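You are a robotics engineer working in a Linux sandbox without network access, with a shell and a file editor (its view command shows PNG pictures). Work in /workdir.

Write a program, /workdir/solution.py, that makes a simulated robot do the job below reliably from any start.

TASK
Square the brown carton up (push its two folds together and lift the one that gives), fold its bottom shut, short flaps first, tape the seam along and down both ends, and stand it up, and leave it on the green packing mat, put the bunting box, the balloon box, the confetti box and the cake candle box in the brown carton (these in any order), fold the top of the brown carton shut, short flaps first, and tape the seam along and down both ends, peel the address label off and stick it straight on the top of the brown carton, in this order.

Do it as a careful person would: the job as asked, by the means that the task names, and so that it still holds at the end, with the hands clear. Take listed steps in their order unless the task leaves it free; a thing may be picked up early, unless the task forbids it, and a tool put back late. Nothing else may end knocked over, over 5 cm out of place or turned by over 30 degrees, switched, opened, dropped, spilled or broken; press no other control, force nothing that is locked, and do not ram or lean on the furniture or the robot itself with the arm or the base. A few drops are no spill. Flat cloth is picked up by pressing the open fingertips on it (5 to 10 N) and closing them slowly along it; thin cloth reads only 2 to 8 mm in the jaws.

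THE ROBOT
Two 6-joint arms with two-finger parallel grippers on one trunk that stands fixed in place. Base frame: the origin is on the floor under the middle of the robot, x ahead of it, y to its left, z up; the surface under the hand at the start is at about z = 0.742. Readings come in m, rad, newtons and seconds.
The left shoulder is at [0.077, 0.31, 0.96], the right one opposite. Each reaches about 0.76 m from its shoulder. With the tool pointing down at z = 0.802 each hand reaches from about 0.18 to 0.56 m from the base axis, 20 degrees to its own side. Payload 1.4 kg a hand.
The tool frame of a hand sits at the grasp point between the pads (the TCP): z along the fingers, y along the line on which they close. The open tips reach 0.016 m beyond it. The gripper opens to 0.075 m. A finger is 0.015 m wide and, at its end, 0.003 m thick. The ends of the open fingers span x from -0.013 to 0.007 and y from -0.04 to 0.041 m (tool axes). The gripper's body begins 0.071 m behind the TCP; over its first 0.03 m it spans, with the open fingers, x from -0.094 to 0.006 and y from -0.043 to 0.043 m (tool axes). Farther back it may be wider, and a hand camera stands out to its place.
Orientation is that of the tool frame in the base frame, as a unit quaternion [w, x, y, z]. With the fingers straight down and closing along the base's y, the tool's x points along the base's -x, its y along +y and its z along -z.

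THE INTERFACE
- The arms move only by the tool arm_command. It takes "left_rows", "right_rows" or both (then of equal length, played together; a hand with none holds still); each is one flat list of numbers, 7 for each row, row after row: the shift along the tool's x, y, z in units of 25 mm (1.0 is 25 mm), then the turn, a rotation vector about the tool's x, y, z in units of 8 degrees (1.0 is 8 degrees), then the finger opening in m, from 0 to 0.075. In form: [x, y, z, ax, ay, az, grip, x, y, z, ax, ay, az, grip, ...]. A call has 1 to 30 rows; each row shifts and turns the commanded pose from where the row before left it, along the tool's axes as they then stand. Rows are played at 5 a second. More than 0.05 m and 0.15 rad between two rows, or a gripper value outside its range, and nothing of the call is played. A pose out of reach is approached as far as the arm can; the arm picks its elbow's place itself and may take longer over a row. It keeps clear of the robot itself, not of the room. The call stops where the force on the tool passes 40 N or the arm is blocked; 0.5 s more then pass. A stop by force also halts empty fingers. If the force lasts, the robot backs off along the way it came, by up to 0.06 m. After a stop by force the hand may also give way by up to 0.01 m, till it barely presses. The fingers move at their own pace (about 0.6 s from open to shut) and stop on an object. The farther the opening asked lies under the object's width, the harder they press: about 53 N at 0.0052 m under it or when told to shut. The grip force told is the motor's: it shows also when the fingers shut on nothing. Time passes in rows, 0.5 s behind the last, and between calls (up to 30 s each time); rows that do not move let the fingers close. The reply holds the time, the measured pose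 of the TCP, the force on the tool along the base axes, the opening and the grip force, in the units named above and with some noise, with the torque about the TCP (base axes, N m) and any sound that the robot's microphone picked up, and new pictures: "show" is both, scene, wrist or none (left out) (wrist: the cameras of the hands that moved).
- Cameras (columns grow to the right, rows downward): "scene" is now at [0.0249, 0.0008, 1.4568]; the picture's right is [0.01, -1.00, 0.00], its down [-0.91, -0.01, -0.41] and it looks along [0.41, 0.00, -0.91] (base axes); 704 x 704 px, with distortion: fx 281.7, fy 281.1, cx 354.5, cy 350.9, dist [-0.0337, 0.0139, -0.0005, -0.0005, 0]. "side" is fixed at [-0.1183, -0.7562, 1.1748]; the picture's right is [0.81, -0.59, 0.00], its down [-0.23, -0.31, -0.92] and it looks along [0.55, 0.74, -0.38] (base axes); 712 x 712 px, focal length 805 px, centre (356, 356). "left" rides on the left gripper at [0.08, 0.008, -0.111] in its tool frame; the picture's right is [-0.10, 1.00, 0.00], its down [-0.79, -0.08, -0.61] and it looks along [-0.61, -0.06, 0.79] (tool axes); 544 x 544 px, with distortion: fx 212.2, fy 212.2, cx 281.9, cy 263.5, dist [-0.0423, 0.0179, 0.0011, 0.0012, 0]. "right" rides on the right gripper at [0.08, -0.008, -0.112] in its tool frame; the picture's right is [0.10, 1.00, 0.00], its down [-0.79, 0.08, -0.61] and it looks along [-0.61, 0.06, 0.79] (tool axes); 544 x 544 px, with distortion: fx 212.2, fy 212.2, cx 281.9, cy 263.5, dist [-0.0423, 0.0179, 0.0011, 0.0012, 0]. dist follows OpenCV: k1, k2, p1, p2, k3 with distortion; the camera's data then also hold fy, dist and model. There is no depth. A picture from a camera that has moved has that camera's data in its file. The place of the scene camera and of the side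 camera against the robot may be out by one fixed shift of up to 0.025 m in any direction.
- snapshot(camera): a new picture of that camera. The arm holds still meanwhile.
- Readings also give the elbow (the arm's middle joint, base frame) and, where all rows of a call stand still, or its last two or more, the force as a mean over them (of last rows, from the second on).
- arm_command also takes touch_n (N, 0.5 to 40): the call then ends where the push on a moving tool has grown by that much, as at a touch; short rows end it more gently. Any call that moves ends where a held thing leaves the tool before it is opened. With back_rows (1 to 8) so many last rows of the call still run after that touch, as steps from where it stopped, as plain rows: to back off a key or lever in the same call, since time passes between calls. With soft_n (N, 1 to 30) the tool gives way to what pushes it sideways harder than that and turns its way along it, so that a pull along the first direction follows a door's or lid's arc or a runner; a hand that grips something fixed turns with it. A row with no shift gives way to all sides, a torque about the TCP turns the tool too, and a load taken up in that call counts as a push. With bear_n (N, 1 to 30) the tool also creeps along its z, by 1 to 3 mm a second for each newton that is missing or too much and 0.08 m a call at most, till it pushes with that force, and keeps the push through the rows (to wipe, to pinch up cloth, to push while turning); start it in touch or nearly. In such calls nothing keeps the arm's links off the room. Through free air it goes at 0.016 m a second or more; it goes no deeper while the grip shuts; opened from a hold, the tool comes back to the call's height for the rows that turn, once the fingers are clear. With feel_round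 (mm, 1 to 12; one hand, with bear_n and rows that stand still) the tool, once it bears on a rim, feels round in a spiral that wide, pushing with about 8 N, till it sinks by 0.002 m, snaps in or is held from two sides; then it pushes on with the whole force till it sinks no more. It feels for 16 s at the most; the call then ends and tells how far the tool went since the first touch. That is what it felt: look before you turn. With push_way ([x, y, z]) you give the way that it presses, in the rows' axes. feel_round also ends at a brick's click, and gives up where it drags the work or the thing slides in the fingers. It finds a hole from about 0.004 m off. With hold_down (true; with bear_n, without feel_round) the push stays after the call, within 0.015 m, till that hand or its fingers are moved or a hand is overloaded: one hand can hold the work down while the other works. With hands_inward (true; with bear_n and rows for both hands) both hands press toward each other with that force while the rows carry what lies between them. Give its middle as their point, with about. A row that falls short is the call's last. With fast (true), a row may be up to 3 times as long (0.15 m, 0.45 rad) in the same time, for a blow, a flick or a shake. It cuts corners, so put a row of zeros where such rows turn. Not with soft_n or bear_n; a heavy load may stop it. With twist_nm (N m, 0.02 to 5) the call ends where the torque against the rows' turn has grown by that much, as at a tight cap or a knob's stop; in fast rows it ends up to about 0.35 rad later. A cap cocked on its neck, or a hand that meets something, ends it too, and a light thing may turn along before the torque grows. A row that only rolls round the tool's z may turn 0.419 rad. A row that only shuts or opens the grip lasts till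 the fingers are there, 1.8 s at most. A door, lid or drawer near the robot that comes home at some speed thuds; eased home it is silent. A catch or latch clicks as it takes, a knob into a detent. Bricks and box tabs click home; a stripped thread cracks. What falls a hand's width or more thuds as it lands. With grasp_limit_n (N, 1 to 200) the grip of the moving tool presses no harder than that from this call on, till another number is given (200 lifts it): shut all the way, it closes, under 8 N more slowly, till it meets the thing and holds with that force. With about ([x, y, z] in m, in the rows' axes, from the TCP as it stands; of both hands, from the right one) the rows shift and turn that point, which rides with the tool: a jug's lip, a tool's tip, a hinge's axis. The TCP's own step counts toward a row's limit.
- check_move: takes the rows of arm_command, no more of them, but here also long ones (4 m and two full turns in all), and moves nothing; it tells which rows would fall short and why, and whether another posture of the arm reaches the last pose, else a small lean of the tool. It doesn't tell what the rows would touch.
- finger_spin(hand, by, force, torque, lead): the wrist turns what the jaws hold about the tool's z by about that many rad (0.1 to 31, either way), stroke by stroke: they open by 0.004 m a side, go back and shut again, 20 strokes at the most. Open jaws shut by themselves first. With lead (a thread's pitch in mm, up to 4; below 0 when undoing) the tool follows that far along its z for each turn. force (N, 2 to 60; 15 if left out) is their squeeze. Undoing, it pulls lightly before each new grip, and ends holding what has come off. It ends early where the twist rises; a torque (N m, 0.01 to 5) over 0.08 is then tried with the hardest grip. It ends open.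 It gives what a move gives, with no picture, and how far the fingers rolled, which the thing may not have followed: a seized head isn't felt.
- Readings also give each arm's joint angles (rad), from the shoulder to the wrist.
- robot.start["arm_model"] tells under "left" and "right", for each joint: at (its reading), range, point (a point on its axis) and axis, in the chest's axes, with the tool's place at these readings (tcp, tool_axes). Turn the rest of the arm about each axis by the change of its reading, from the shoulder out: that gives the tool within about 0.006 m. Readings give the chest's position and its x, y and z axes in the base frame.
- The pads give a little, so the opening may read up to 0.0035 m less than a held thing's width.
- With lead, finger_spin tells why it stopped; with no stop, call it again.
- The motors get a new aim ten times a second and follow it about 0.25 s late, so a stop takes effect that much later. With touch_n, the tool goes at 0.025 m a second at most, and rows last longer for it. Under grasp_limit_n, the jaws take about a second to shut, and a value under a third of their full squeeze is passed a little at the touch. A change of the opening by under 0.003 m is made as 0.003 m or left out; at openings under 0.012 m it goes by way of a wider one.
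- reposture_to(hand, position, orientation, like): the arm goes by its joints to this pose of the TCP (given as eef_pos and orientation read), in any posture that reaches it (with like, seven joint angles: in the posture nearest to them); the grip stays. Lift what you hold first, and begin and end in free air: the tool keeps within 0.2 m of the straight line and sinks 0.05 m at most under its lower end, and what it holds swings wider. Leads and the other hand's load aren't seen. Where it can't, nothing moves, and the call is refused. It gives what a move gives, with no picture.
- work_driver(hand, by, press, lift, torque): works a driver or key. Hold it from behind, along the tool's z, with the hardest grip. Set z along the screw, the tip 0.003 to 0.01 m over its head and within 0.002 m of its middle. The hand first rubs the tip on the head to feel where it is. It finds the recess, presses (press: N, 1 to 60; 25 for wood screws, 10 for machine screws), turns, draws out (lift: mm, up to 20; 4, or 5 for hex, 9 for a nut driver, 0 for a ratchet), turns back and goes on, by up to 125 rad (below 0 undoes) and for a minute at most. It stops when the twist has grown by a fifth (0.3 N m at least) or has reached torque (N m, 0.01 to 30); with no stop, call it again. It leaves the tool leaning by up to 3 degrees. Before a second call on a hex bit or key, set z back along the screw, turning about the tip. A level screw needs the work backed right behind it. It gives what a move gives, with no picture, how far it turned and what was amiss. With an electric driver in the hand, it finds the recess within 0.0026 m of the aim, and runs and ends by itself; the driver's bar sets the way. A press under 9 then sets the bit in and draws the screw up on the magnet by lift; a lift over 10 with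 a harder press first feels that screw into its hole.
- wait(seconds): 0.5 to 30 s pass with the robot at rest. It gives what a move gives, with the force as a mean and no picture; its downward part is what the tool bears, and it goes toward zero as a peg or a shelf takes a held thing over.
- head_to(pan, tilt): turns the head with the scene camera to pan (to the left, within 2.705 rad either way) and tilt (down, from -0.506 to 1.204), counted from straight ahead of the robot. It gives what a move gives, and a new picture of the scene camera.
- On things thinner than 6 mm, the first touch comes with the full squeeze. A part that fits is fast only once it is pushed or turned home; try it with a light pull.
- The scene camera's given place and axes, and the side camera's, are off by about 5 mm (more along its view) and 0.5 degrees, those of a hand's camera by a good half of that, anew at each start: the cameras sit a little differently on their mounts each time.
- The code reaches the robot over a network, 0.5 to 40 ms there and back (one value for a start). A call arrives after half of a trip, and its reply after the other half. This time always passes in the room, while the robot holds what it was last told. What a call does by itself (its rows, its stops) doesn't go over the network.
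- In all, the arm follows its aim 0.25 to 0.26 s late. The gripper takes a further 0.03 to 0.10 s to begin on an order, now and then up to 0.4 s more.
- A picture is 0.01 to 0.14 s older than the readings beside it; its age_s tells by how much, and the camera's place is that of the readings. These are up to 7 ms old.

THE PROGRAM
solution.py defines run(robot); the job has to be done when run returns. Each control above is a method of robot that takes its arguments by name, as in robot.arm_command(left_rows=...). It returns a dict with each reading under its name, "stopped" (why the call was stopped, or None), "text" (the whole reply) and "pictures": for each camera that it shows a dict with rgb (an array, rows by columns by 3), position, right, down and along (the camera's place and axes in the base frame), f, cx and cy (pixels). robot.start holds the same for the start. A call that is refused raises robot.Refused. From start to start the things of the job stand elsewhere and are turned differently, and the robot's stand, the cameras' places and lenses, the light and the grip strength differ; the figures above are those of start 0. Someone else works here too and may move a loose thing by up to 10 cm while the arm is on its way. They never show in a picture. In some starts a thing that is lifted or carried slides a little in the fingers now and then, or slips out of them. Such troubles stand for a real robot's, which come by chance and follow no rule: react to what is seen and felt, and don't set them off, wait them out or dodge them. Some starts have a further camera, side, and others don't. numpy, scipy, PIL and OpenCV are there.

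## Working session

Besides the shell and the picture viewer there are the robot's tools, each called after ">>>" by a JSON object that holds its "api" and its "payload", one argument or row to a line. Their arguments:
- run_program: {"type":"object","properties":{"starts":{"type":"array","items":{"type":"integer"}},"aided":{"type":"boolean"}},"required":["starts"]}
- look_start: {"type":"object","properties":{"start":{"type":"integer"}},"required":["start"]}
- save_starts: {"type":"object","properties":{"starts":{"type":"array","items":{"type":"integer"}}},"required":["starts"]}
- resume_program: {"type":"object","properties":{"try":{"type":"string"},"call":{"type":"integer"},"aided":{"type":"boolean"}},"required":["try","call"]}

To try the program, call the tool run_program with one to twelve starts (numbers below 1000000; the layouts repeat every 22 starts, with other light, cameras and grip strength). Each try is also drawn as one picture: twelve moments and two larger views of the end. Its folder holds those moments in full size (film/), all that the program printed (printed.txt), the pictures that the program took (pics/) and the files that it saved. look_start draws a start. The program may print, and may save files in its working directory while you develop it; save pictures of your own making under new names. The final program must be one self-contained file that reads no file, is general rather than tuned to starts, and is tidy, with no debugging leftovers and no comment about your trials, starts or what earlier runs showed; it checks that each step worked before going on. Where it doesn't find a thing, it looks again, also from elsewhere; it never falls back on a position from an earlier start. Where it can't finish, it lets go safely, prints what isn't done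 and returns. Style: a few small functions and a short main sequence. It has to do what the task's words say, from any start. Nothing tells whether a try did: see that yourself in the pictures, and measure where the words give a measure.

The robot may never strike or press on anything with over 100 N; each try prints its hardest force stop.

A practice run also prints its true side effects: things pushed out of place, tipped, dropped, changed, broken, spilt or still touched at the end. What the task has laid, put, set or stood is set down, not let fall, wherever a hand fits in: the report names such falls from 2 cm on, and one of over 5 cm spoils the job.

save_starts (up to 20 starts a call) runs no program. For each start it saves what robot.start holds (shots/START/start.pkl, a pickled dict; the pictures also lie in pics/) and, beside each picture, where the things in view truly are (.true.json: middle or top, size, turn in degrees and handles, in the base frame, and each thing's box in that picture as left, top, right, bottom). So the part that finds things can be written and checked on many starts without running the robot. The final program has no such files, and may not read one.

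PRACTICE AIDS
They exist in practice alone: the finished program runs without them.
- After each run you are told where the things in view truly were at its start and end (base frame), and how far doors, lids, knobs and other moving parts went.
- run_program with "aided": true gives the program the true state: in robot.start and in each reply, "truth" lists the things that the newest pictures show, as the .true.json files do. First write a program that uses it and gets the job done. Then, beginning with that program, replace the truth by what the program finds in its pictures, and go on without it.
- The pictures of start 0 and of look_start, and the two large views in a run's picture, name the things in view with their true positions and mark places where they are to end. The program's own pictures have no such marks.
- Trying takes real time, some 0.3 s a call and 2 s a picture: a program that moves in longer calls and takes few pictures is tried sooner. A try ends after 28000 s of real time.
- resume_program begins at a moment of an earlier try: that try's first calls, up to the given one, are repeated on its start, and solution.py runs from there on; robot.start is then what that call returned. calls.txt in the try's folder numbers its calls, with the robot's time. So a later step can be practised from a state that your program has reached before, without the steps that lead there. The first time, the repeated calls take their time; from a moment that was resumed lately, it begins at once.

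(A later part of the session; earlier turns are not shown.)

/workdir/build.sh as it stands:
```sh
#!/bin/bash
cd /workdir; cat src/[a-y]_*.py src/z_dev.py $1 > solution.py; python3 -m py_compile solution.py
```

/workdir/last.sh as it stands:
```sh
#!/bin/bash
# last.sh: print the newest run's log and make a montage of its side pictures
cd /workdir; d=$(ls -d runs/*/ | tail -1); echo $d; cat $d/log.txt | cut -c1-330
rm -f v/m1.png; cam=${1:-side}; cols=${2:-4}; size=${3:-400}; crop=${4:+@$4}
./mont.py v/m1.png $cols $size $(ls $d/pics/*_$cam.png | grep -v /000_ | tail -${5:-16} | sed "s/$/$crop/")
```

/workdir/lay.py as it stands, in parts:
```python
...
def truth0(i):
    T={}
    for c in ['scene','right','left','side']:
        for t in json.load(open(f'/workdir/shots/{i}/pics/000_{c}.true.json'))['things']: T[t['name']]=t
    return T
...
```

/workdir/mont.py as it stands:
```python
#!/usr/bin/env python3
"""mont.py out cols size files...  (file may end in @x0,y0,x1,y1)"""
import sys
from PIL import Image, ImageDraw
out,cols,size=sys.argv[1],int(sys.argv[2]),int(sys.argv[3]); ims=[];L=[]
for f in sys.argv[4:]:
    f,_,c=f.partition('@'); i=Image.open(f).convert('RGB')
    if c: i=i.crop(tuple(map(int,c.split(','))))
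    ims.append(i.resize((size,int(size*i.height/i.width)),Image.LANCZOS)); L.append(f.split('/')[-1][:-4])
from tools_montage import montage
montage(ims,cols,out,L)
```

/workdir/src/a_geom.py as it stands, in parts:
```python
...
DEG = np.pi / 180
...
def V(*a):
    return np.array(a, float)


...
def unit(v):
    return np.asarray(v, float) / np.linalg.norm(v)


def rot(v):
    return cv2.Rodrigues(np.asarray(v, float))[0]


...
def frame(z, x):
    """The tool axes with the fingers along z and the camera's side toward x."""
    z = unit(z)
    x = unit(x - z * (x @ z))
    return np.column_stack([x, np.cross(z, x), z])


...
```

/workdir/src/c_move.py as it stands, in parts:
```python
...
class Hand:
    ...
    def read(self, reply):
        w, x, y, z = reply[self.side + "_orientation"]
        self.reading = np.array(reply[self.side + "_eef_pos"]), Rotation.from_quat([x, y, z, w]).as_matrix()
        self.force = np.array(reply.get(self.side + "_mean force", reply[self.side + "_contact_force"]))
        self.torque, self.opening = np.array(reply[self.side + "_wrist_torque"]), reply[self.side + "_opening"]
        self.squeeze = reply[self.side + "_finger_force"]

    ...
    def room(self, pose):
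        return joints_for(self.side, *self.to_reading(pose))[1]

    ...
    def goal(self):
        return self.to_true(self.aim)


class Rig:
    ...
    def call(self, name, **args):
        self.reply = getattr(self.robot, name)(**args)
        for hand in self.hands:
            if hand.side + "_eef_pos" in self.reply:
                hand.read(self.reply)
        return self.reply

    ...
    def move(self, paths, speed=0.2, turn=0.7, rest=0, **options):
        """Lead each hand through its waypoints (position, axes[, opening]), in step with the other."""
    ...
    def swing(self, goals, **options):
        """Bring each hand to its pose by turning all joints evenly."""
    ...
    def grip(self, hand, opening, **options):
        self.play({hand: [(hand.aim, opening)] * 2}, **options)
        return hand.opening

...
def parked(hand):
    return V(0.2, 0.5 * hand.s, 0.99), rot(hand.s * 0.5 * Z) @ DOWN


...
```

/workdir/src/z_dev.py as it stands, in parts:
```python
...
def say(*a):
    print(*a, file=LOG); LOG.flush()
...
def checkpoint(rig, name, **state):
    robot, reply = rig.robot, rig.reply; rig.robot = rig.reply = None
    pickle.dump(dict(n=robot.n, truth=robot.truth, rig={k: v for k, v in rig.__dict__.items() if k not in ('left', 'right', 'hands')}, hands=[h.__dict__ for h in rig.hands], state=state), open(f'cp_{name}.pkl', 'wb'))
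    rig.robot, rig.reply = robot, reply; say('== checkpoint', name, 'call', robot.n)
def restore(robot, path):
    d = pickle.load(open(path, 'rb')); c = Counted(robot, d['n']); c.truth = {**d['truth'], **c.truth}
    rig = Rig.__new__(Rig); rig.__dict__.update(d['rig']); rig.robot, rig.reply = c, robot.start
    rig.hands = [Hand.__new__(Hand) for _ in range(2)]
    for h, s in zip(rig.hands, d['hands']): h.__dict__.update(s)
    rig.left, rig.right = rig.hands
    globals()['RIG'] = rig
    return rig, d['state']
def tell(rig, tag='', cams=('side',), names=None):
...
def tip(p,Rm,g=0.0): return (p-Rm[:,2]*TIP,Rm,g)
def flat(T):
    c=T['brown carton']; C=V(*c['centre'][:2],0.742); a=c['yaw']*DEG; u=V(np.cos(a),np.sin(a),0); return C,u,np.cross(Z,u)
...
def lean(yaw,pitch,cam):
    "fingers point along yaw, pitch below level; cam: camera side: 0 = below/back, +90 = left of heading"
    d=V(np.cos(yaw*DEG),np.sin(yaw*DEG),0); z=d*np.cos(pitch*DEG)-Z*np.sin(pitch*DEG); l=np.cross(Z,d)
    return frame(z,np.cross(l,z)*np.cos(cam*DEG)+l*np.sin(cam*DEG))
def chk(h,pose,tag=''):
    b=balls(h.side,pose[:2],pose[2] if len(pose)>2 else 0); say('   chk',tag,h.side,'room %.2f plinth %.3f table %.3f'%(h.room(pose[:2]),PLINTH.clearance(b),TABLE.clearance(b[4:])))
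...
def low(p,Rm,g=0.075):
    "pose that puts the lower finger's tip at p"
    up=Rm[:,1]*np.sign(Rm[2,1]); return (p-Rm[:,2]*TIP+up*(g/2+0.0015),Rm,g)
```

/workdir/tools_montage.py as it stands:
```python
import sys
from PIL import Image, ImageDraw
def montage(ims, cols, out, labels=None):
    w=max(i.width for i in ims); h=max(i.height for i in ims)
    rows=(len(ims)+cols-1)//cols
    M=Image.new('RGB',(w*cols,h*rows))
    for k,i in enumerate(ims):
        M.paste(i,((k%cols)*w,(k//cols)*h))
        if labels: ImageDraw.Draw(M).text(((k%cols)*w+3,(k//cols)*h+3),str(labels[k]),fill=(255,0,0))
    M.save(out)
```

>>> {"api": "resume_program", "payload": {
  "try": "019_start18",
  "call": 47,
  "aided": true
}}

```text
start 18: the program ran to its end; ended at 86 s after 31 calls; force stops 0; side effects: post carton back top is still touched; picture: runs/020_start18/film.png
truly, at the start (base frame, m): brown carton middle [0.413, -0.004, 0.744], turned -1.0 degrees; green packing mat top [0.435, 0.0, 0.742], turned -90.0 degrees; bunting box middle [0.44, 0.447, 0.755], turned 96.0 degrees; brown carton inside top [0.413, -0.049, 0.82], turned -1.0 degrees; balloon box middle [0.337, -0.312, 0.758], turned 85.0 degrees; confetti box middle [0.334, -0.422, 0.757], turned -65.0 degrees; cake candle box middle [0.357, 0.327, 0.751], turned 117.0 degrees; address label middle [0.569, 0.35, 0.816], turned -94.0 degrees; brown carton left bottom flap middle [0.382, -0.088, 0.75], turned to 0.0 degrees (shut 90.0, open 0.0); brown carton front bottom flap middle [0.412, -0.093, 0.744], turned to 0.0 degrees (shut 90.0, open 0.0); brown carton left wall middle [0.383, -0.004, 0.75], turned to 2.0 degrees (shut 90.0, open 0.0); brown carton left top flap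 middle [0.384, 0.081, 0.75], turned to 0.0 degrees (shut 90.0, open 0.0); brown carton front top flap middle [0.415, 0.085, 0.744], turned to 0.0 degrees (shut 90.0, open 0.0); brown carton back bottom flap middle [0.562, -0.095, 0.753], turned to 0.0 degrees (shut 90.0, open 0.0); brown carton back wall middle [0.563, -0.006, 0.753], turned to 178.0 degrees (shut 90.0, open 0.0); red tape gun middle [0.573, -0.387, 0.769], turned 29.0 degrees
truly, at the end (base frame, m): brown carton middle [0.408, 0.027, 0.747], turned -2.0 degrees; green packing mat top [0.435, 0.0, 0.742], turned -90.0 degrees; bunting box middle [0.44, 0.447, 0.755], turned 96.0 degrees; brown carton inside top [0.41, -0.017, 0.824], turned -2.0 degrees; balloon box middle [0.337, -0.312, 0.758], turned 85.0 degrees; confetti box middle [0.334, -0.422, 0.757], turned -65.0 degrees; cake candle box middle [0.357, 0.327, 0.751], turned 117.0 degrees; address label middle [0.569, 0.35, 0.816], turned -94.0 degrees; brown carton front top flap middle [0.411, 0.116, 0.747], turned to -0.1 degrees (shut 90.0, open 0.0); brown carton back top flap middle [0.562, 0.108, 0.767], turned to -24.8 degrees (shut 90.0, open 0.0); brown carton left top flap middle [0.381, 0.113, 0.755], turned to 0.0 degrees (shut 90.0, open 0.0); brown carton right top flap middle [0.591, 0.106, 0.744], turned to 0.0 degrees (shut 90.0, open 0.0); brown carton back bottom flap middle [0.556, -0.066, 0.751], turned to 0.3 degrees (shut 90.0, open 0.0); brown carton back wall middle [0.558, 0.022, 0.751], turned to 178.0 degrees (shut 90.0, open 0.0); brown carton front bottom flap middle [0.406, -0.061, 0.748], turned to 1.1 degrees (shut 90.0, open 0.0); brown carton left wall middle [0.379, 0.028, 0.755], turned to 2.0 degrees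 (shut 90.0, open 0.0)
truly, parts that move: brown carton left bottom flap turns from 90 (shut) to 0 (open) degrees: 0 at the start, -0.1 to 0 on the way, -0.1 at the end; brown carton front bottom flap turns from 90 (shut) to 0 (open) degrees: 0 at the start, 0 to 1.1 on the way, 1.1 at the end; brown carton left wall turns from 90 (shut) to 0 (open) degrees: 2 at the start, 2 to 2 on the way, 2 at the end; brown carton left top flap turns from 90 (shut) to 0 (open) degrees: 0 at the start, 0 to 0 on the way, 0 at the end; brown carton front top flap turns from 90 (shut) to 0 (open) degrees: 0 at the start, -2.7 to 0 on the way, -0.1 at the end; brown carton back bottom flap turns from 90 (shut) to 0 (open) degrees: 0 at the start, -1.3 to 0.3 on the way, 0.3 at the end; brown carton back wall turns from 90 (shut) to 0 (open) degrees: 178 at the start, 177.7 to 178 on the way, 178 at the end; brown carton back top flap turns from 90 (shut) to 0 (open) degrees: 0 at the start, -24.8 to 0.5 on the way, -24.8 at the end
```

```bash
cd /workdir && ./last.sh side 4 350 150,200,560,520 8
```

```text
runs/020_start18/
[51] before L [0.483 0.123 0.766] [-1.  2.  4.] R [ 0.486 -0.164  0.762] [-2. -0. -0.] 
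       back B=-1, back T=-5, back wall=178, brown carton [0.412, -0.01, 0.747] y-1.0 t2, front B=0, front T=-0, left B=-0, left T=0, right T=0
[54] in 0.015 L [0.484 0.1   0.765] [-1.  5.  4.] R [ 0.488 -0.169  0.762] [-1. -2.  1.] 
       back B=-0, back T=-4, back wall=178, brown carton [0.416, -0.034, 0.747] y1.0 t2, front B=0, front T=-0, left B=-0, left T=0, right T=0
[57] in 0.035 L [0.485 0.085 0.762] [-2. 10.  5.] R [ 0.49  -0.181  0.761] [-0. -7.  0.] 
       back B=0, back T=-1, back wall=178, brown carton [0.418, -0.049, 0.747] y1.0 t2, front B=0, front T=-0, left B=-0, left T=0, right T=0
[60] in 0.055 L [0.487 0.069 0.759] [-2. 16.  6.] R [ 0.49  -0.194  0.761] [  1. -11.   1.] 
       back B=0, back T=0, back wall=178, brown carton [0.42, -0.063, 0.745] y0.0 t0, front B=0, front T=-0, left B=-0, left T=0, right T=-0
== checkpoint in call 60
[63] open 0.015 L [0.486 0.059 0.763] [1. 5. 0.] R [ 0.489 -0.189  0.761] [ 1. -7.  2.] 
       back B=0, back T=-5, back wall=178, brown carton [0.418, -0.057, 0.744] y0.0 t0, front B=0, front T=-1, left B=-0, left T=0, right T=-0
0.0155 0.8
[66] open 0.030 L [0.487 0.055 0.769] [-0.  4.  1.] R [ 0.488 -0.188  0.761] [ 0. -7.  2.] 
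       back B=0, back T=-5, back wall=178, brown carton [0.418, -0.056, 0.745] y0.0 t1, front B=0, front T=-1, left B=-0, left T=0, right T=-0
0.0306 0.9
[69] open 0.045 L [0.488 0.052 0.775] [-0.  5.  1.] R [ 0.488 -0.187  0.761] [ 0. -7.  2.] 
       back B=0, back T=-6, back wall=178, brown carton [0.418, -0.055, 0.744] y0.0 t0, front B=0, front T=-1, left B=-0, left T=0, right T=-0
0.0447 1.0
[72] open 0.060 L [0.489 0.048 0.782] [-0.  4. -0.] R [ 0.488 -0.186  0.761] [ 0. -6.  2.] 
       back B=0, back T=-6, back wall=178, brown carton [0.418, -0.054, 0.745] y0.0 t1, front B=0, front T=-2, left B=-0, left T=0, right T=-0
0.06 0.7
[75] open 0.075 L [0.49  0.045 0.789] [-0.  4.  0.] R [ 0.488 -0.185  0.761] [ 0. -6.  2.] 
       back B=0, back T=-6, back wall=178, brown carton [0.417, -0.053, 0.745] y0.0 t1, front B=0, front T=-2, left B=-0, left T=0, right T=-0
0.075 0.6
== checkpoint open call 75
[78] out L [0.485 0.127 0.774] [ 0. -3.  3.] R [ 0.486 -0.166  0.762] [-0. -1.  0.] 
       back B=0, back T=-25, back wall=178, brown carton [0.408, 0.027, 0.747] y-2.0 t2, front B=1, front T=-0, left T=0, left wall=2, right T=0
```

View /workdir/v/m1.png

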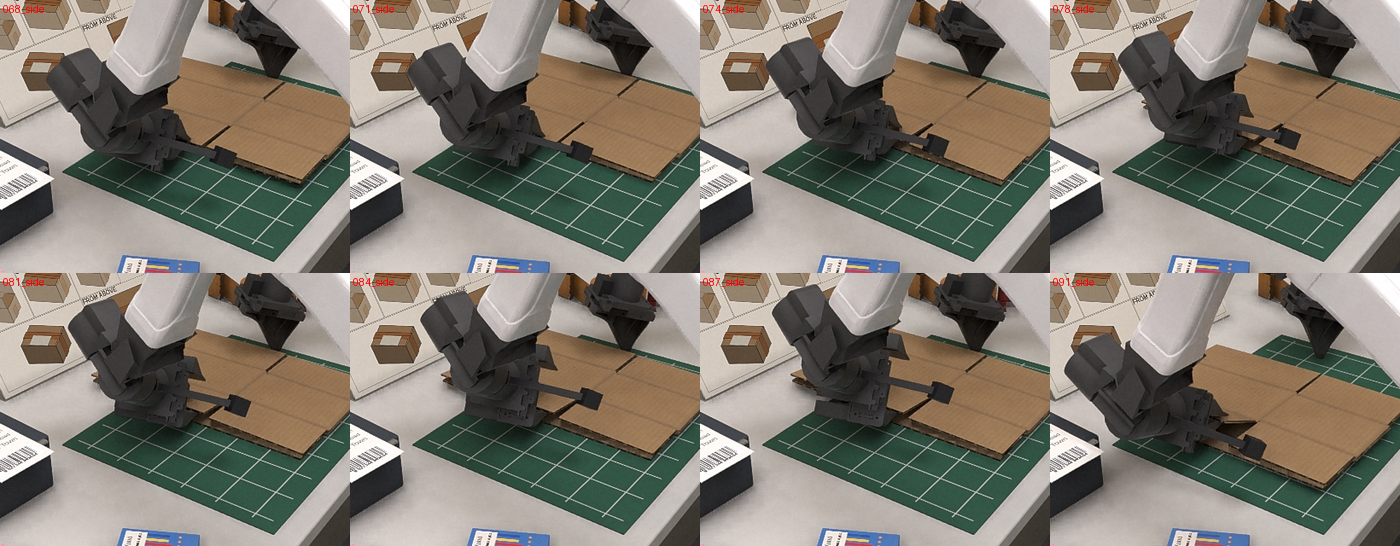

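```bash
cd /workdir && cat > e6.py <<'EOF'
def experiment(robot):
    rig,st=restore(robot,'/workdir/runs/020_start18/cp_open.pkl'); L,R=rig.hands; T=rig.robot.truth
    C,u,v=flat(T); RR=lean(50,70,0)
    hold=C+0.075*u+0.0*v+0.006*Z
    rig.move({R:[(R.goal[0]+0.05*Z-0.02*v,R.goal[1]),tip(hold+0.04*Z,RR),tip(hold,RR)]},speed=0.08,rest=2); tell(rig,'hold',('side','left'))
    C,u,v=flat(rig.robot.truth)
    cr=C+0.075*u+0.0505*v+0.0125*Z
    def at(a,g):
        a*=DEG; d=v*np.cos(a)+Z*np.sin(a); n=Z*np.cos(a)-v*np.sin(a)
        Rm=rot(u*(a-25*DEG))@lean(-75,25,-90); return (cr+d*0.066,Rm,g)
    rig.move({L:[at(25,0.075)]},speed=0.04,rest=1); rig.grip(L,0); tell(rig,'25 held',('side',)); say(L.opening,L.torque)
    for a in (25,45,70,90):
        rig.move({L:[at(a,0)]},speed=0.04,turn=0.4,rest=2); tell(rig,'%d held'%a,('side',)); say(L.opening,L.torque)
        rig.grip(L,0.075); tell(rig,'%d free'%a,('side',)); say(L.opening,L.torque)
        if a<90: rig.grip(L,0)
    rig.move({L:[(L.goal[0]+0.06*Z,L.goal[1])]},speed=0.06,rest=2); tell(rig,'away')
    rig.call('wait',seconds=10); tell(rig,'10 s')
    checkpoint(rig,'bent')
EOF
./build.sh e6.py; ./dry.py 18 | tail -5
```

```text
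  File "solution.py", line 381, in move
    raise Failed(f"a move of the {hand.side} hand is out of reach")
Failed: a move of the left hand is out of reach
```

>>> {"api": "resume_program", "payload": {
  "try": "020_start18",
  "call": 75,
  "aided": true
}}

```text
start 18: the program ran to its end; ended at 118 s after 29 calls; force stops 0; side effects: post carton back is still touched; picture: runs/021_start18/film.png
truly, at the start (base frame, m): brown carton middle [0.413, -0.004, 0.744], turned -1.0 degrees; green packing mat top [0.435, 0.0, 0.742], turned -90.0 degrees; bunting box middle [0.44, 0.447, 0.755], turned 96.0 degrees; brown carton inside top [0.413, -0.049, 0.82], turned -1.0 degrees; balloon box middle [0.337, -0.312, 0.758], turned 85.0 degrees; confetti box middle [0.334, -0.422, 0.757], turned -65.0 degrees; cake candle box middle [0.357, 0.327, 0.751], turned 117.0 degrees; address label middle [0.569, 0.35, 0.816], turned -94.0 degrees; brown carton left bottom flap middle [0.382, -0.088, 0.75], turned to 0.0 degrees (shut 90.0, open 0.0); brown carton front bottom flap middle [0.412, -0.093, 0.744], turned to 0.0 degrees (shut 90.0, open 0.0); brown carton left wall middle [0.383, -0.004, 0.75], turned to 2.0 degrees (shut 90.0, open 0.0); brown carton left top flap middle [0.384, 0.081, 0.75], turned to 0.0 degrees (shut 90.0, open 0.0); brown carton front top flap middle [0.415, 0.085, 0.744], turned to 0.0 degrees (shut 90.0, open 0.0); brown carton back bottom flap middle [0.562, -0.095, 0.753], turned to 0.0 degrees (shut 90.0, open 0.0); brown carton back wall middle [0.563, -0.006, 0.753], turned to 178.0 degrees (shut 90.0, open 0.0); red tape gun middle [0.573, -0.387, 0.769], turned 29.0 degrees
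truly, at the end (base frame, m): brown carton middle [0.419, -0.05, 0.744], turned 0.0 degrees; green packing mat top [0.435, 0.0, 0.742], turned -90.0 degrees; bunting box middle [0.44, 0.447, 0.755], turned 96.0 degrees; brown carton inside top [0.419, -0.095, 0.82], turned 0.0 degrees; balloon box middle [0.337, -0.312, 0.758], turned 85.0 degrees; confetti box middle [0.334, -0.422, 0.757], turned -65.0 degrees; cake candle box middle [0.357, 0.327, 0.751], turned 117.0 degrees; address label middle [0.569, 0.35, 0.816], turned -94.0 degrees; brown carton back wall middle [0.569, -0.05, 0.753], turned to 178.0 degrees (shut 90.0, open 0.0); brown carton back top flap middle [0.568, 0.031, 0.776], turned to -37.3 degrees (shut 90.0, open 0.0); brown carton front top flap middle [0.418, 0.039, 0.744], turned to 0.0 degrees (shut 90.0, open 0.0); brown carton left wall middle [0.389, -0.05, 0.75], turned to 2.0 degrees (shut 90.0, open 0.0); brown carton back bottom flap middle [0.569, -0.139, 0.753], turned to -0.7 degrees (shut 90.0, open 0.0); brown carton right wall middle [0.599, -0.05, 0.746], turned to 2.0 degrees (shut 90.0, open 0.0); brown carton front bottom flap middle [0.419, -0.139, 0.745], turned to 1.2 degrees (shut 90.0, open 0.0); brown carton left top flap middle [0.388, 0.035, 0.75], turned to 0.0 degrees (shut 90.0, open 0.0)
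truly, parts that move: brown carton left bottom flap turns from 90 (shut) to 0 (open) degrees: 0 at the start, -1.1 to 0 on the way, -1.1 at the end; brown carton front bottom flap turns from 90 (shut) to 0 (open) degrees: 0 at the start, 0 to 1.3 on the way, 1.2 at the end; brown carton left wall turns from 90 (shut) to 0 (open) degrees: 2 at the start, 2 to 2 on the way, 2 at the end; brown carton left top flap turns from 90 (shut) to 0 (open) degrees: 0 at the start, 0 to 0 on the way, 0 at the end; brown carton front top flap turns from 90 (shut) to 0 (open) degrees: 0 at the start, -2.7 to 0 on the way, 0 at the end; brown carton back bottom flap turns from 90 (shut) to 0 (open) degrees: 0 at the start, -1.3 to 0.3 on the way, -0.7 at the end; brown carton back wall turns from 90 (shut) to 0 (open) degrees: 178 at the start, 177.7 to 178 on the way, 178 at the end; brown carton back top flap turns from 90 (shut) to 0 (open) degrees: -7.4 at the start, -76.8 to 0.5 on the way, -37.3 at the end
```

```bash
cd /workdir && ./last.sh side 4 350 150,200,560,520 8
```

```text
runs/021_start18/
[78] hold L [0.489 0.043 0.788] [-0.  0. -2.] R [ 0.49  -0.057  0.771] [-2. -1. 12.] 
       back B=-0, back T=-10, back wall=178, brown carton [0.416, -0.047, 0.744] y0.0 t0, front B=1, front T=-1, left T=0, left wall=2, right T=-0
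[81] 25 held L [0.49  0.065 0.781] [-1.  1. -1.] R [ 0.491 -0.056  0.772] [-2. -1. 13.] 
       back B=-1, back T=-23, back wall=178, brown carton [0.417, -0.046, 0.748] y0.0 t2, front B=1, front T=-0, left T=0, left wall=2, right T=0
0.003 [-0.2  -0.5  -0.25]
[83] 25 held L [0.491 0.065 0.781] [-1.  2. -2.] R [ 0.491 -0.056  0.772] [-2. -1. 13.] 
       back B=-1, back T=-24, back wall=178, brown carton [0.417, -0.046, 0.747] y0.0 t2, front B=1, front T=-0, left T=0, left wall=2, right T=0
0.003 [-0.2  -0.52 -0.27]
[85] 25 free L [0.492 0.063 0.787] [0. 0. 1.] R [ 0.491 -0.056  0.771] [-2. -1. 11.] 
       back B=-1, back T=-9, back wall=178, brown carton [0.417, -0.046, 0.744] y-1.0 t0, front B=1, front T=-0, left T=0, left wall=2, right T=0
0.0746 [ 0.04 -0.02 -0.04]
[88] 45 held L [0.492 0.052 0.8  ] [-3.  6.  2.] R [ 0.491 -0.056  0.772] [-2. -1. 12.] 
       back B=-1, back T=-43, back wall=178, brown carton [0.418, -0.046, 0.747] y0.0 t2, front B=1, front T=0, left T=0, left wall=2, right wall=2
0.003 [-0.25 -0.76 -0.21]
   [89] text: left hand out of reach, approached as far as the arm can: row 1 (row 1: the arm can't take that pose from this posture; short by 0.0 m and 0.07 rad)
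[90] 45 free L [0.492 0.053 0.799] [ 0.  0. -1.] R [ 0.492 -0.055  0.771] [-1. -1. 10.] 
       back B=-1, back T=-19, back wall=178, brown carton [0.418, -0.044, 0.744] y-1.0 t0, front B=1, front T=0, left T=0, left wall=2, right T=0
0.075 [-0.01  0.01  0.  ]
[93] 70 held L [0.489 0.028 0.816] [ 0.  2. -0.] R [ 0.492 -0.056  0.771] [-2. -1. 13.] 
       back B=-1, back T=-68, back wall=178, brown carton [0.418, -0.046, 0.744] y0.0 t0, front B=1, front T=0, left T=0, left wall=2, right wall=2
0.0027 [-0.21 -0.27 -0.2 ]
[95] 70 free L [0.488 0.046 0.812] [0. 7. 1.] R [ 0.491 -0.056  0.771] [-1. -4. 11.] 
       back B=-1, back T=-32, back wall=178, brown carton [0.418, -0.047, 0.744] y0.0 t0, front B=1, front T=0, left T=0, left wall=2, right T=0
0.0742 [-0.64  0.01  0.04]
   [97] text: left hand out of reach, approached as far as the arm can: row 4 (row 4: the arm would meet the other arm; short by 0.004 m and 0.07 rad)
[98] 90 held L [0.487 0.018 0.824] [-4.  8.  5.] R [ 0.492 -0.057  0.771] [-1. -6. 12.] 
       back B=-1, back T=-77, back wall=178, brown carton [0.418, -0.048, 0.744] y0.0 t0, front B=1, front T=0, left T=0, left wall=2, right wall=2
0.0029 [-1.34 -0.25 -0.34]
[100] 90 free L [0.48  0.048 0.82 ] [-3. 15.  7.] R [ 0.492 -0.058  0.771] [-0. -7. 10.] 
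       back B=-1, back T=-37, back wall=178, brown carton [0.418, -0.049, 0.744] y0.0 t0, front B=1, front T=0, left T=0, left wall=2, right wall=2
0.0732 [-1.38 -0.11  0.09]
   [101] text: left hand out of reach, approached as far as the arm can: row 1 (row 1: the arm would meet the other arm; short by 0.012 m and 0.0 rad)
[102] away L [0.48  0.048 0.82 ] [-2. 17.  8.] R [ 0.492 -0.058  0.771] [-0. -7. 12.] 
       back B=-1, back T=-37, back wall=178, brown carton [0.418, -0.049, 0.744] y0.0 t0, front B=1, front T=0, left T=0, left wall=2, right wall=2
[104] 10 s L [0.48  0.048 0.82 ] [-1. 16.  7.] R [ 0.492 -0.059  0.771] [-1. -9. 12.] 
       back B=-1, back T=-37, back wall=178, brown carton [0.419, -0.05, 0.744] y0.0 t0, front B=1, front T=0, left T=0, left wall=2, right wall=2
== checkpoint bent call 104
```

View /workdir/v/m1.png

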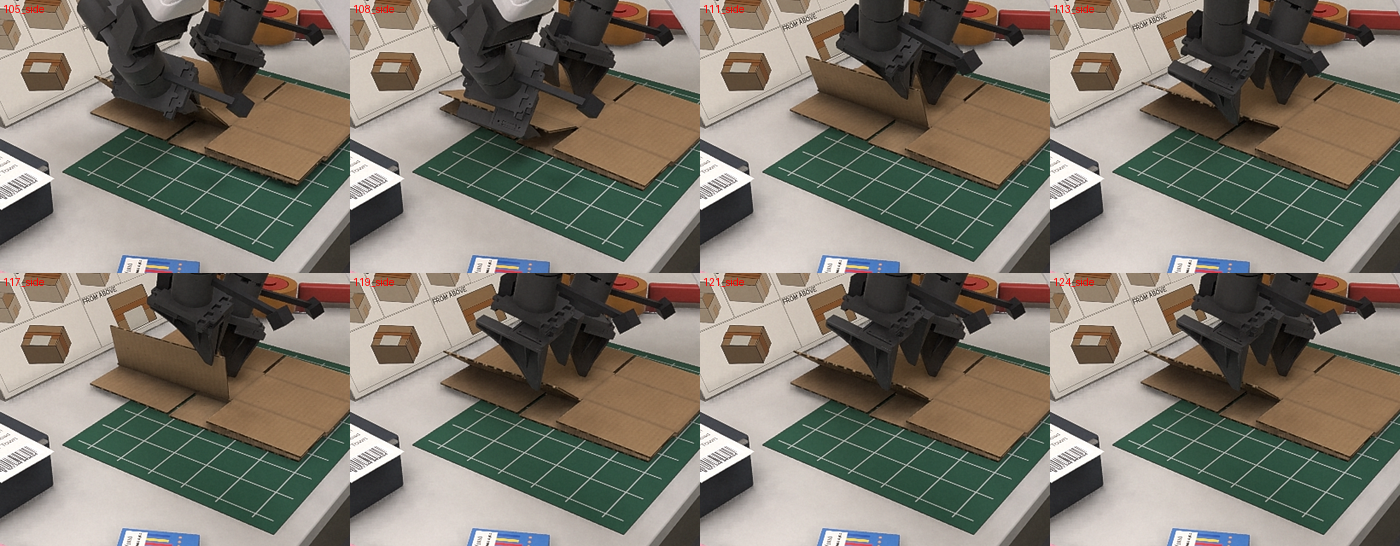

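```bash
cd /workdir && cat > e6.py <<'EOF'
def experiment(robot):
    rig,st=restore(robot,'/workdir/runs/021_start18/cp_bent.pkl'); L,R=rig.hands; T=rig.robot.truth
    C,u,v=flat(T); RR=lean(50,70,0); RL=lean(-75,32,-90)
    L.aim=L.reading
    far=C+0.075*u-0.1335*v+0.004*Z; e=C+0.075*u+0.0505*v+0.0065*Z
    rig.move({L:[(L.goal[0]+0.03*v+0.05*Z,L.goal[1])],R:[(R.goal[0]+0.03*Z-0.03*v,R.goal[1]),tip(far-0.01*v+0.03*Z,RR),tip(far-0.01*v,RR),tip(far,RR)]},speed=0.08,rest=2)
    rig.move({L:[low(e+0.1*v+0.05*Z,RL,0),low(e+0.1*v+0.003*Z,RL,0)]},speed=0.08,rest=1); tell(rig,'before',('side','left'))
    for k in (-0.02,0.0,0.015,0.03):
        rig.move({L:[low(e-k*v,RL,0)],R:[tip(far+max(k,0)*v*0.5,RR)]},speed=0.03,rest=2); tell(rig,'in %.3f'%k,('side','left'))
    checkpoint(rig,'in',e=e,RL=RL)
    for g in (0.008,0.016,0.03,0.045,0.06,0.075):
        rig.move({L:[low(e-k*v,RL,g)]},speed=0.02,rest=3); tell(rig,'open %.3f'%g,('side','left')); say(L.opening,L.squeeze)
    checkpoint(rig,'open',e=e,RL=RL)
    rig.move({L:[low(e+0.01*v,RL,0)],R:[tip(far,RR)]},speed=0.04,rest=2); tell(rig,'shut',('side','left'))
EOF
./build.sh e6.py; ./dry.py 18 | tail -3
```

```text
0.075 0.0
== checkpoint open call 138
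```

>>> {"api": "resume_program", "payload": {
  "try": "021_start18",
  "call": 104,
  "aided": true
}}

```text
start 18: the program ran to its end; ended at 143 s after 37 calls; force stops 2, the hardest at 43 N; side effects: post carton front top is still touched; picture: runs/022_start18/film.png
truly, at the start (base frame, m): brown carton middle [0.413, -0.004, 0.744], turned -1.0 degrees; green packing mat top [0.435, 0.0, 0.742], turned -90.0 degrees; bunting box middle [0.44, 0.447, 0.755], turned 96.0 degrees; brown carton inside top [0.413, -0.049, 0.82], turned -1.0 degrees; balloon box middle [0.337, -0.312, 0.758], turned 85.0 degrees; confetti box middle [0.334, -0.422, 0.757], turned -65.0 degrees; cake candle box middle [0.357, 0.327, 0.751], turned 117.0 degrees; address label middle [0.569, 0.35, 0.816], turned -94.0 degrees; brown carton left bottom flap middle [0.382, -0.088, 0.75], turned to 0.0 degrees (shut 90.0, open 0.0); brown carton front bottom flap middle [0.412, -0.093, 0.744], turned to 0.0 degrees (shut 90.0, open 0.0); brown carton left wall middle [0.383, -0.004, 0.75], turned to 2.0 degrees (shut 90.0, open 0.0); brown carton left top flap middle [0.384, 0.081, 0.75], turned to 0.0 degrees (shut 90.0, open 0.0); brown carton front top flap middle [0.415, 0.085, 0.744], turned to 0.0 degrees (shut 90.0, open 0.0); brown carton back bottom flap middle [0.562, -0.095, 0.753], turned to 0.0 degrees (shut 90.0, open 0.0); brown carton back wall middle [0.563, -0.006, 0.753], turned to 178.0 degrees (shut 90.0, open 0.0); red tape gun middle [0.573, -0.387, 0.769], turned 29.0 degrees
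truly, at the end (base frame, m): brown carton middle [0.427, -0.112, 0.749], turned 0.0 degrees; green packing mat top [0.435, 0.0, 0.742], turned -90.0 degrees; bunting box middle [0.44, 0.447, 0.755], turned 96.0 degrees; brown carton inside top [0.426, -0.161, 0.822], turned 0.0 degrees; balloon box middle [0.337, -0.312, 0.758], turned 85.0 degrees; confetti box middle [0.334, -0.422, 0.757], turned -65.0 degrees; cake candle box middle [0.357, 0.327, 0.751], turned 117.0 degrees; address label middle [0.569, 0.35, 0.816], turned -94.0 degrees; brown carton front top flap middle [0.427, -0.023, 0.748], turned to -9.4 degrees (shut 90.0, open 0.0); brown carton back bottom flap middle [0.576, -0.202, 0.761], turned to -0.9 degrees (shut 90.0, open 0.0); brown carton front bottom flap middle [0.426, -0.2, 0.744], turned to 1.8 degrees (shut 90.0, open 0.0); brown carton left top flap middle [0.396, -0.027, 0.764], turned to 0.0 degrees (shut 90.0, open 0.0); brown carton left bottom flap middle [0.396, -0.197, 0.755], turned to -1.3 degrees (shut 90.0, open 0.0); brown carton back top flap middle [0.576, -0.034, 0.794], turned to -37.3 degrees (shut 90.0, open 0.0); brown carton back wall middle [0.576, -0.113, 0.766], turned to 174.9 degrees (shut 90.0, open 0.0); brown carton right top flap middle [0.607, -0.028, 0.759], turned to -1.4 degrees (shut 90.0, open 0.0)
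truly, parts that move: brown carton left bottom flap turns from 90 (shut) to 0 (open) degrees: 0 at the start, -1.3 to 0 on the way, -1.3 at the end; brown carton front bottom flap turns from 90 (shut) to 0 (open) degrees: 0 at the start, 0 to 11.7 on the way, 1.8 at the end; brown carton left wall turns from 90 (shut) to 0 (open) degrees: 2 at the start, 2 to 2 on the way, 2 at the end; brown carton left top flap turns from 90 (shut) to 0 (open) degrees: 0 at the start, 0 to 0 on the way, 0 at the end; brown carton front top flap turns from 90 (shut) to 0 (open) degrees: 0 at the start, -27.8 to 0 on the way, -9.4 at the end; brown carton back bottom flap turns from 90 (shut) to 0 (open) degrees: 0 at the start, -9 to 0 on the way, -0.9 at the end; brown carton back wall turns from 90 (shut) to 0 (open) degrees: 178 at the start, 157 to 178 on the way, 174.9 at the end; brown carton back top flap turns from 90 (shut) to 0 (open) degrees: -5.9 at the start, -76.8 to -4.6 on the way, -37.3 at the end
```

```bash
cd /workdir && ./last.sh side 4 350 150,200,560,520 8
```

```text
runs/022_start18/
   [105] text: left hand out of reach, approached as far as the arm can: row 1 (row 1: the arm would meet the other arm; short by 0.014 m and 0.0 rad)
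[108] before L [0.501 0.074 0.756] [-2.  0.  1.] R [ 0.493 -0.067  0.772] [0. 0. 3.] 
       back B=-1, back T=-28, back wall=178, brown carton [0.419, -0.055, 0.744] y-1.0 t0, front B=1, front T=0, left T=0, left wall=2, right T=0, right wall=2
[111] in -0.020 L [ 0.501 -0.006  0.761] [-0.  1.  1.] R [ 0.501 -0.162  0.77 ] [ 0.  7. 11.] 
       back B=-1, back T=-38, back wall=178, brown carton [0.423, -0.081, 0.745] y-3.0 t1, front B=1, front T=0, left T=0, right B=1, right T=0
[114] in 0.000 L [ 0.503 -0.022  0.76 ] [-2.  4. -0.] R [ 0.501 -0.164  0.77 ] [-0.  4. 12.] 
       back B=-2, back T=-44, back wall=178, brown carton [0.424, -0.082, 0.746] y-3.0 t2, front B=2, front T=0, left T=0, right B=2, right T=0
[117] in 0.015 L [ 0.503 -0.034  0.758] [-1.  8.  0.] R [ 0.502 -0.168  0.77 ] [-2.  1. 14.] 
       back B=-2, back T=-45, back wall=178, brown carton [0.425, -0.089, 0.746] y-4.0 t3, front B=3, front T=0, left T=0, right B=2, right T=0
[120] in 0.030 L [ 0.504 -0.045  0.758] [-2. 13.  2.] R [ 0.503 -0.172  0.77 ] [-2. -2. 16.] 
       back B=-2, back T=-45, back wall=178, brown carton [0.427, -0.099, 0.746] y-3.0 t2, front B=2, front T=0, left T=0, right B=2, right T=0
== checkpoint in call 120
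[123] open 0.008 L [ 0.505 -0.045  0.759] [-1. 14.  1.] R [ 0.503 -0.173  0.774] [-3. -3. 22.] 
       back B=-1, back T=-46, back wall=176, brown carton [0.427, -0.099, 0.745] y-4.0 t2, front B=2, front T=-2, left T=0, right B=1, right T=0
0.0032 0.0
[126] open 0.016 L [ 0.504 -0.045  0.762] [ 1. 18.  1.] R [ 0.502 -0.174  0.776] [-5. -4. 29.] 
       back B=-1, back T=-46, back wall=174, brown carton [0.428, -0.099, 0.745] y-4.0 t2, front B=2, front T=-4, left T=0, right B=2, right T=0
0.0095 0.0
[129] open 0.030 L [ 0.503 -0.045  0.77 ] [-4. 25.  5.] R [ 0.498 -0.176  0.78 ] [-8. -5. 38.] 
       back B=-3, back T=-46, back wall=171, brown carton [0.428, -0.099, 0.748] y-4.0 t5, front B=5, front T=-11, left T=0, right B=4, right T=0
0.0207 0.1
[132] open 0.045 L [ 0.503 -0.047  0.772] [-3. 26.  3.] R [ 0.498 -0.177  0.78 ] [-8. -5. 39.] 
       back B=-4, back T=-45, back wall=171, brown carton [0.429, -0.1, 0.748] y-4.0 t5, front B=5, front T=-13, left T=0, right B=5, right T=0
0.0212 0.0
   [133] stop: stopped in row 2 (right hand): the force on the tool passed its limit at 41 N (the readings are from after the stop); the commanded pose is now the me
[135] open 0.060 L [ 0.504 -0.044  0.78 ] [-2. 12.  6.] R [ 0.501 -0.179  0.794] [-7. -5. 29.] 
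       back B=-7, back T=-38, back wall=166, brown carton [0.428, -0.101, 0.753] y-3.0 t9, front B=8, front T=-16, left T=0, right B=8, right T=-2
0.0324 0.1
   [136] stop: stopped in row 6 (right hand): the force on the tool passed its limit at 43 N (the readings are from after the stop); the commanded pose is now the me
[138] open 0.075 L [ 0.498 -0.043  0.798] [2. 2. 1.] R [ 0.497 -0.188  0.815] [-8. -5. 36.] 
       back B=-9, back T=-39, back wall=157, brown carton [0.429, -0.105, 0.759] y-1.0 t12, front B=12, front T=-28, left T=0, right B=11, right T=-1
0.0658 0.1
== checkpoint open call 138
[141] shut L [0.489 0.02  0.755] [-0.  0.  1.] R [ 0.498 -0.199  0.797] [ 1.  1. -0.] 
       back B=-1, back T=-37, back wall=175, brown carton [0.427, -0.112, 0.749] y0.0 t3, front B=2, front T=-9, left B=-1, left T=0, right B=1
```

View /workdir/v/m1.png

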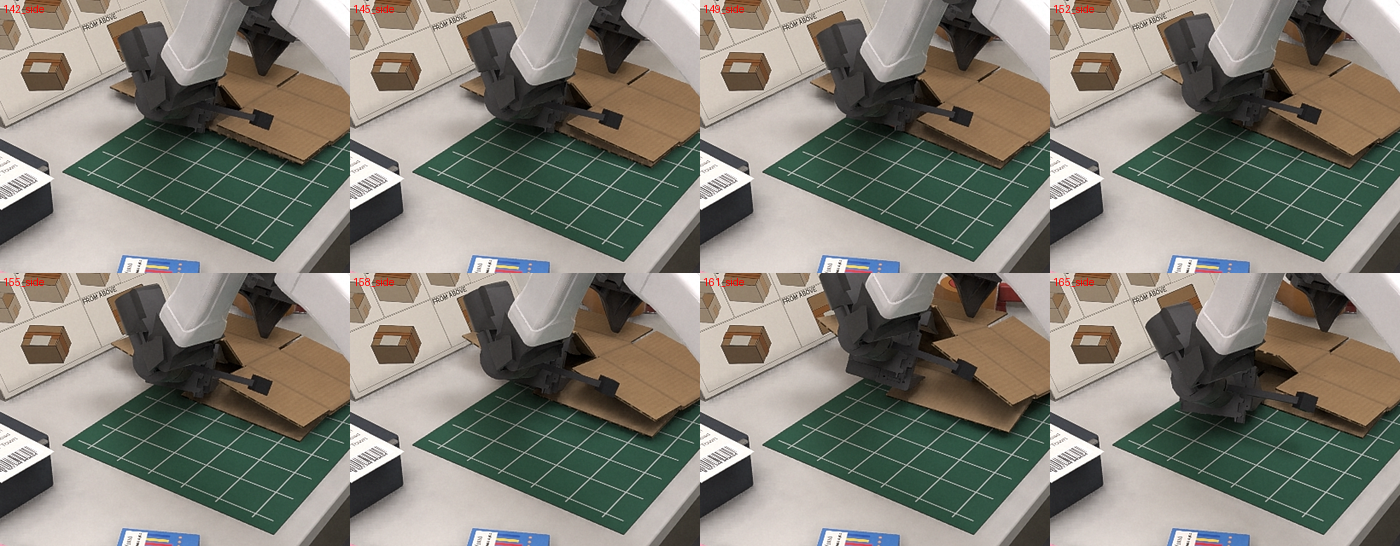

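```bash
cd /workdir && ls runs/004_start18/pics | grep png | tr '\n' ' '; python3 - <<'EOF'
from lay import *
for i in range(26):
    T=truth0(i)
    if 'red tape gun' in T: print(i,T['red tape gun'])
EOF
./mont.py v/m1.png 4 380 $(ls runs/004_start18/pics/*_right.png | tail -8)
```

```text
000_left.png 000_right.png 000_scene.png 000_side.png 014_scene.png 015_scene.png 016_right.png 017_right.png 018_right.png 019_right.png 020_right.png 023_right.png 024_right.png 027_left.png 028_left.png 030_left.png 030_scene.png 18 {'name': 'red tape gun', 'centre': [0.573, -0.387, 0.769], 'size': [0.307, 0.125, 0.058], 'yaw': 29.0, 'tilt': 0, 'foot_top_z': [0.74, 0.798], 'handles': [[0.499, -0.448, 0.769]], 'box': [394, 194, 582, 253]}
```

View /workdir/v/m1.png

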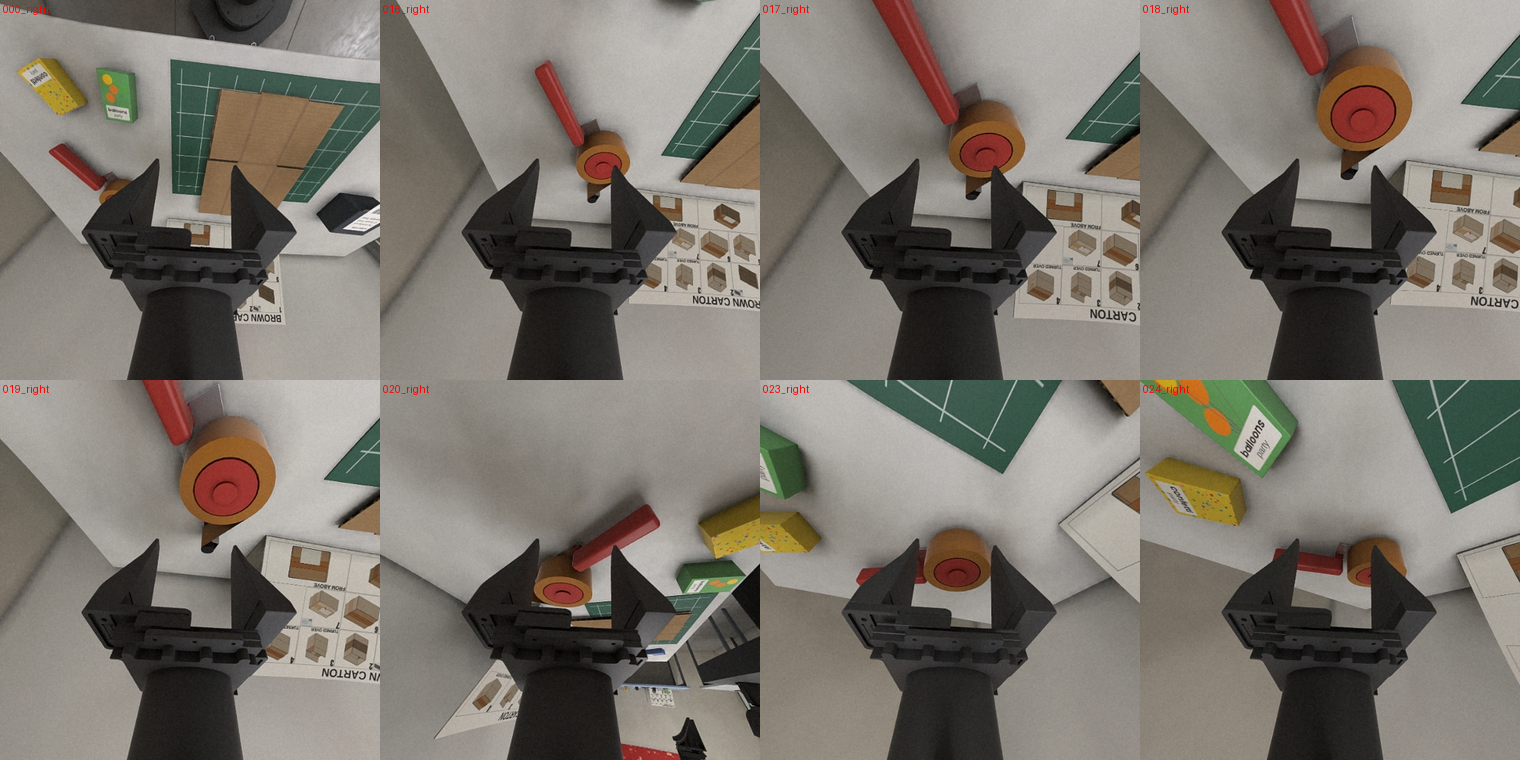

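```bash
cd /workdir && cat > e7.py <<'EOF'
def experiment(robot):
    rig,st=restore(robot,'/workdir/runs/019_start18/cp_cal.pkl'); L,R=rig.hands; T=rig.robot.truth
    g=T['red tape gun']; a=g['yaw']*DEG; f=V(np.cos(a),np.sin(a),0); H=V(*g['handles'][0]); N=('red tape gun',)
    RR=lean(g['yaw'],90,0); p=H+0.02*f-0.006*Z; chk(R,(p,RR)); chk(R,(p+0.1*Z,RR))
    rig.swing({R:(p+0.08*Z,RR,0.06)}); rig.move({R:[(p,RR)]},speed=0.08,rest=1); rig.grip(R,0); tell(rig,'gripped',('right',),N); say(R.opening,R.squeeze,rig.robot.truth['red tape gun'])
    rig.move({R:[(p+0.1*Z,RR)]},speed=0.08,rest=3); tell(rig,'lifted',('right',),N); say(R.opening,R.force,R.torque,rig.robot.truth['red tape gun'],R.pose)
    checkpoint(rig,'gun')
    out=[]
    # gun upright: tool level, pointing ahead, nose to the left
    RU=frame(X,-Y)
    for name,(p,Rm),views in (('lying',(V(0.36,-0.12,0.9),lean(60,90,0)),[(V(0.40,0.10,1.0),lean(-60,50,0)),(V(0.42,0.16,0.88),lean(-80,10,0))]),
                          ('up',(V(0.45,-0.15,0.95),RU),[(V(0.40,0.12,0.95),lean(-60,20,0)),(V(0.38,0.1,0.86),lean(-50,-20,0))])):
        chk(R,(p,Rm)); rig.swing({R:(p,Rm)}); tell(rig,name,('side','scene','right'),N); say(R.force,R.torque,rig.robot.truth['red tape gun'],R.pose); out.append((rig.robot.n,R.pose,dict(rig.robot.truth['red tape gun'])))
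        for vw in views:
            chk(L,vw)
            if L.room(vw)>0: rig.swing({L:vw}); rig.call('snapshot',camera='left')
        rig.swing({L:parked(L)})
    checkpoint(rig,'up',out=out)
EOF
./build.sh e7.py; ./dry.py 18 | grep -v "^\[\|^ *\[" | cut -c1-100 | tail -22
```

```text
EXC
   chk  right room 0.09 plinth 0.201 table 0.036
   chk  right room -0.12 plinth 0.207 table 0.136
Traceback (most recent call last):
  File "solution.py", line 491, in run
    try: experiment(robot)
  File "solution.py", line 514, in experiment
    rig.swing({R:(p+0.08*Z,RR,0.06)}); rig.move({R:[(p,RR)]},speed=0.08,rest=1); rig.grip(R,0); tell
    ~~~~~~~~~^^^^^^^^^^^^^^^^^^^^^^^^
  File "solution.py", line 392, in swing
    raise Failed(f"a pose of the {hand.side} hand is out of reach")
Failed: a pose of the right hand is out of reach
```

```bash
cd /workdir && python3 - <<'EOF'
s=open('e7.py').read()
s=s.replace("RR=lean(g['yaw'],90,0)","RR=lean(g['yaw'],70,0)")
s=s.replace("RU=frame(X,-Y)","G0=np.column_stack([f,np.cross(Z,f),Z]); K=G0.T@RR; gun=lambda f,l: np.column_stack([unit(f),unit(l),np.cross(unit(f),unit(l))])@K; RU=gun(V(1,-0.5,0),Z)")
s=s.replace("lean(60,90,0)","lean(60,70,0)").replace("(V(0.45,-0.15,0.95),RU)","(V(0.36,0.0,0.97),RU)")
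s=s.replace("[(V(0.40,0.12,0.95),lean(-60,20,0)),(V(0.38,0.1,0.86),lean(-50,-20,0))]","[(V(0.50,0.12,1.0),lean(-70,20,0)),(V(0.48,0.12,0.9),lean(-60,-10,0))]")
s=s.replace("[(V(0.40,0.10,1.0),lean(-60,50,0)),(V(0.42,0.16,0.88),lean(-80,10,0))]","[(V(0.40,0.14,1.0),lean(-50,40,0)),(V(0.42,0.2,0.88),lean(-70,0,0))]")
open('e7.py','w').write(s)
EOF
./build.sh e7.py; ./dry.py 18 | grep -v "^\[\|^ *\[" | cut -c1-100 | tail -22
```

```text
   chk  right room 0.57 plinth 0.233 table 0.035
   chk  right room 0.40 plinth 0.247 table 0.135
0.0 0.0 {'name': 'red tape gun', 'centre': [0.573, -0.387, 0.769], 'size': [0.307, 0.125, 0.058], 'y
0.0 [-0.2  0.6 -0.7] [-0.02  0.01  0.04] {'name': 'red tape gun', 'centre': [0.573, -0.387, 0.769], 
== checkpoint gun call 33
   chk  right room 0.77 plinth 0.162 table 0.172
   chk  left room 1.01 plinth 0.186 table 0.251
   chk  left room -0.06 plinth 0.103 table 0.034
   chk  right room 0.08 plinth 0.075 table 0.186
   chk  left room 0.57 plinth 0.287 table 0.200
   chk  left room -0.36 plinth 0.126 table 0.034
== checkpoint up call 47
```

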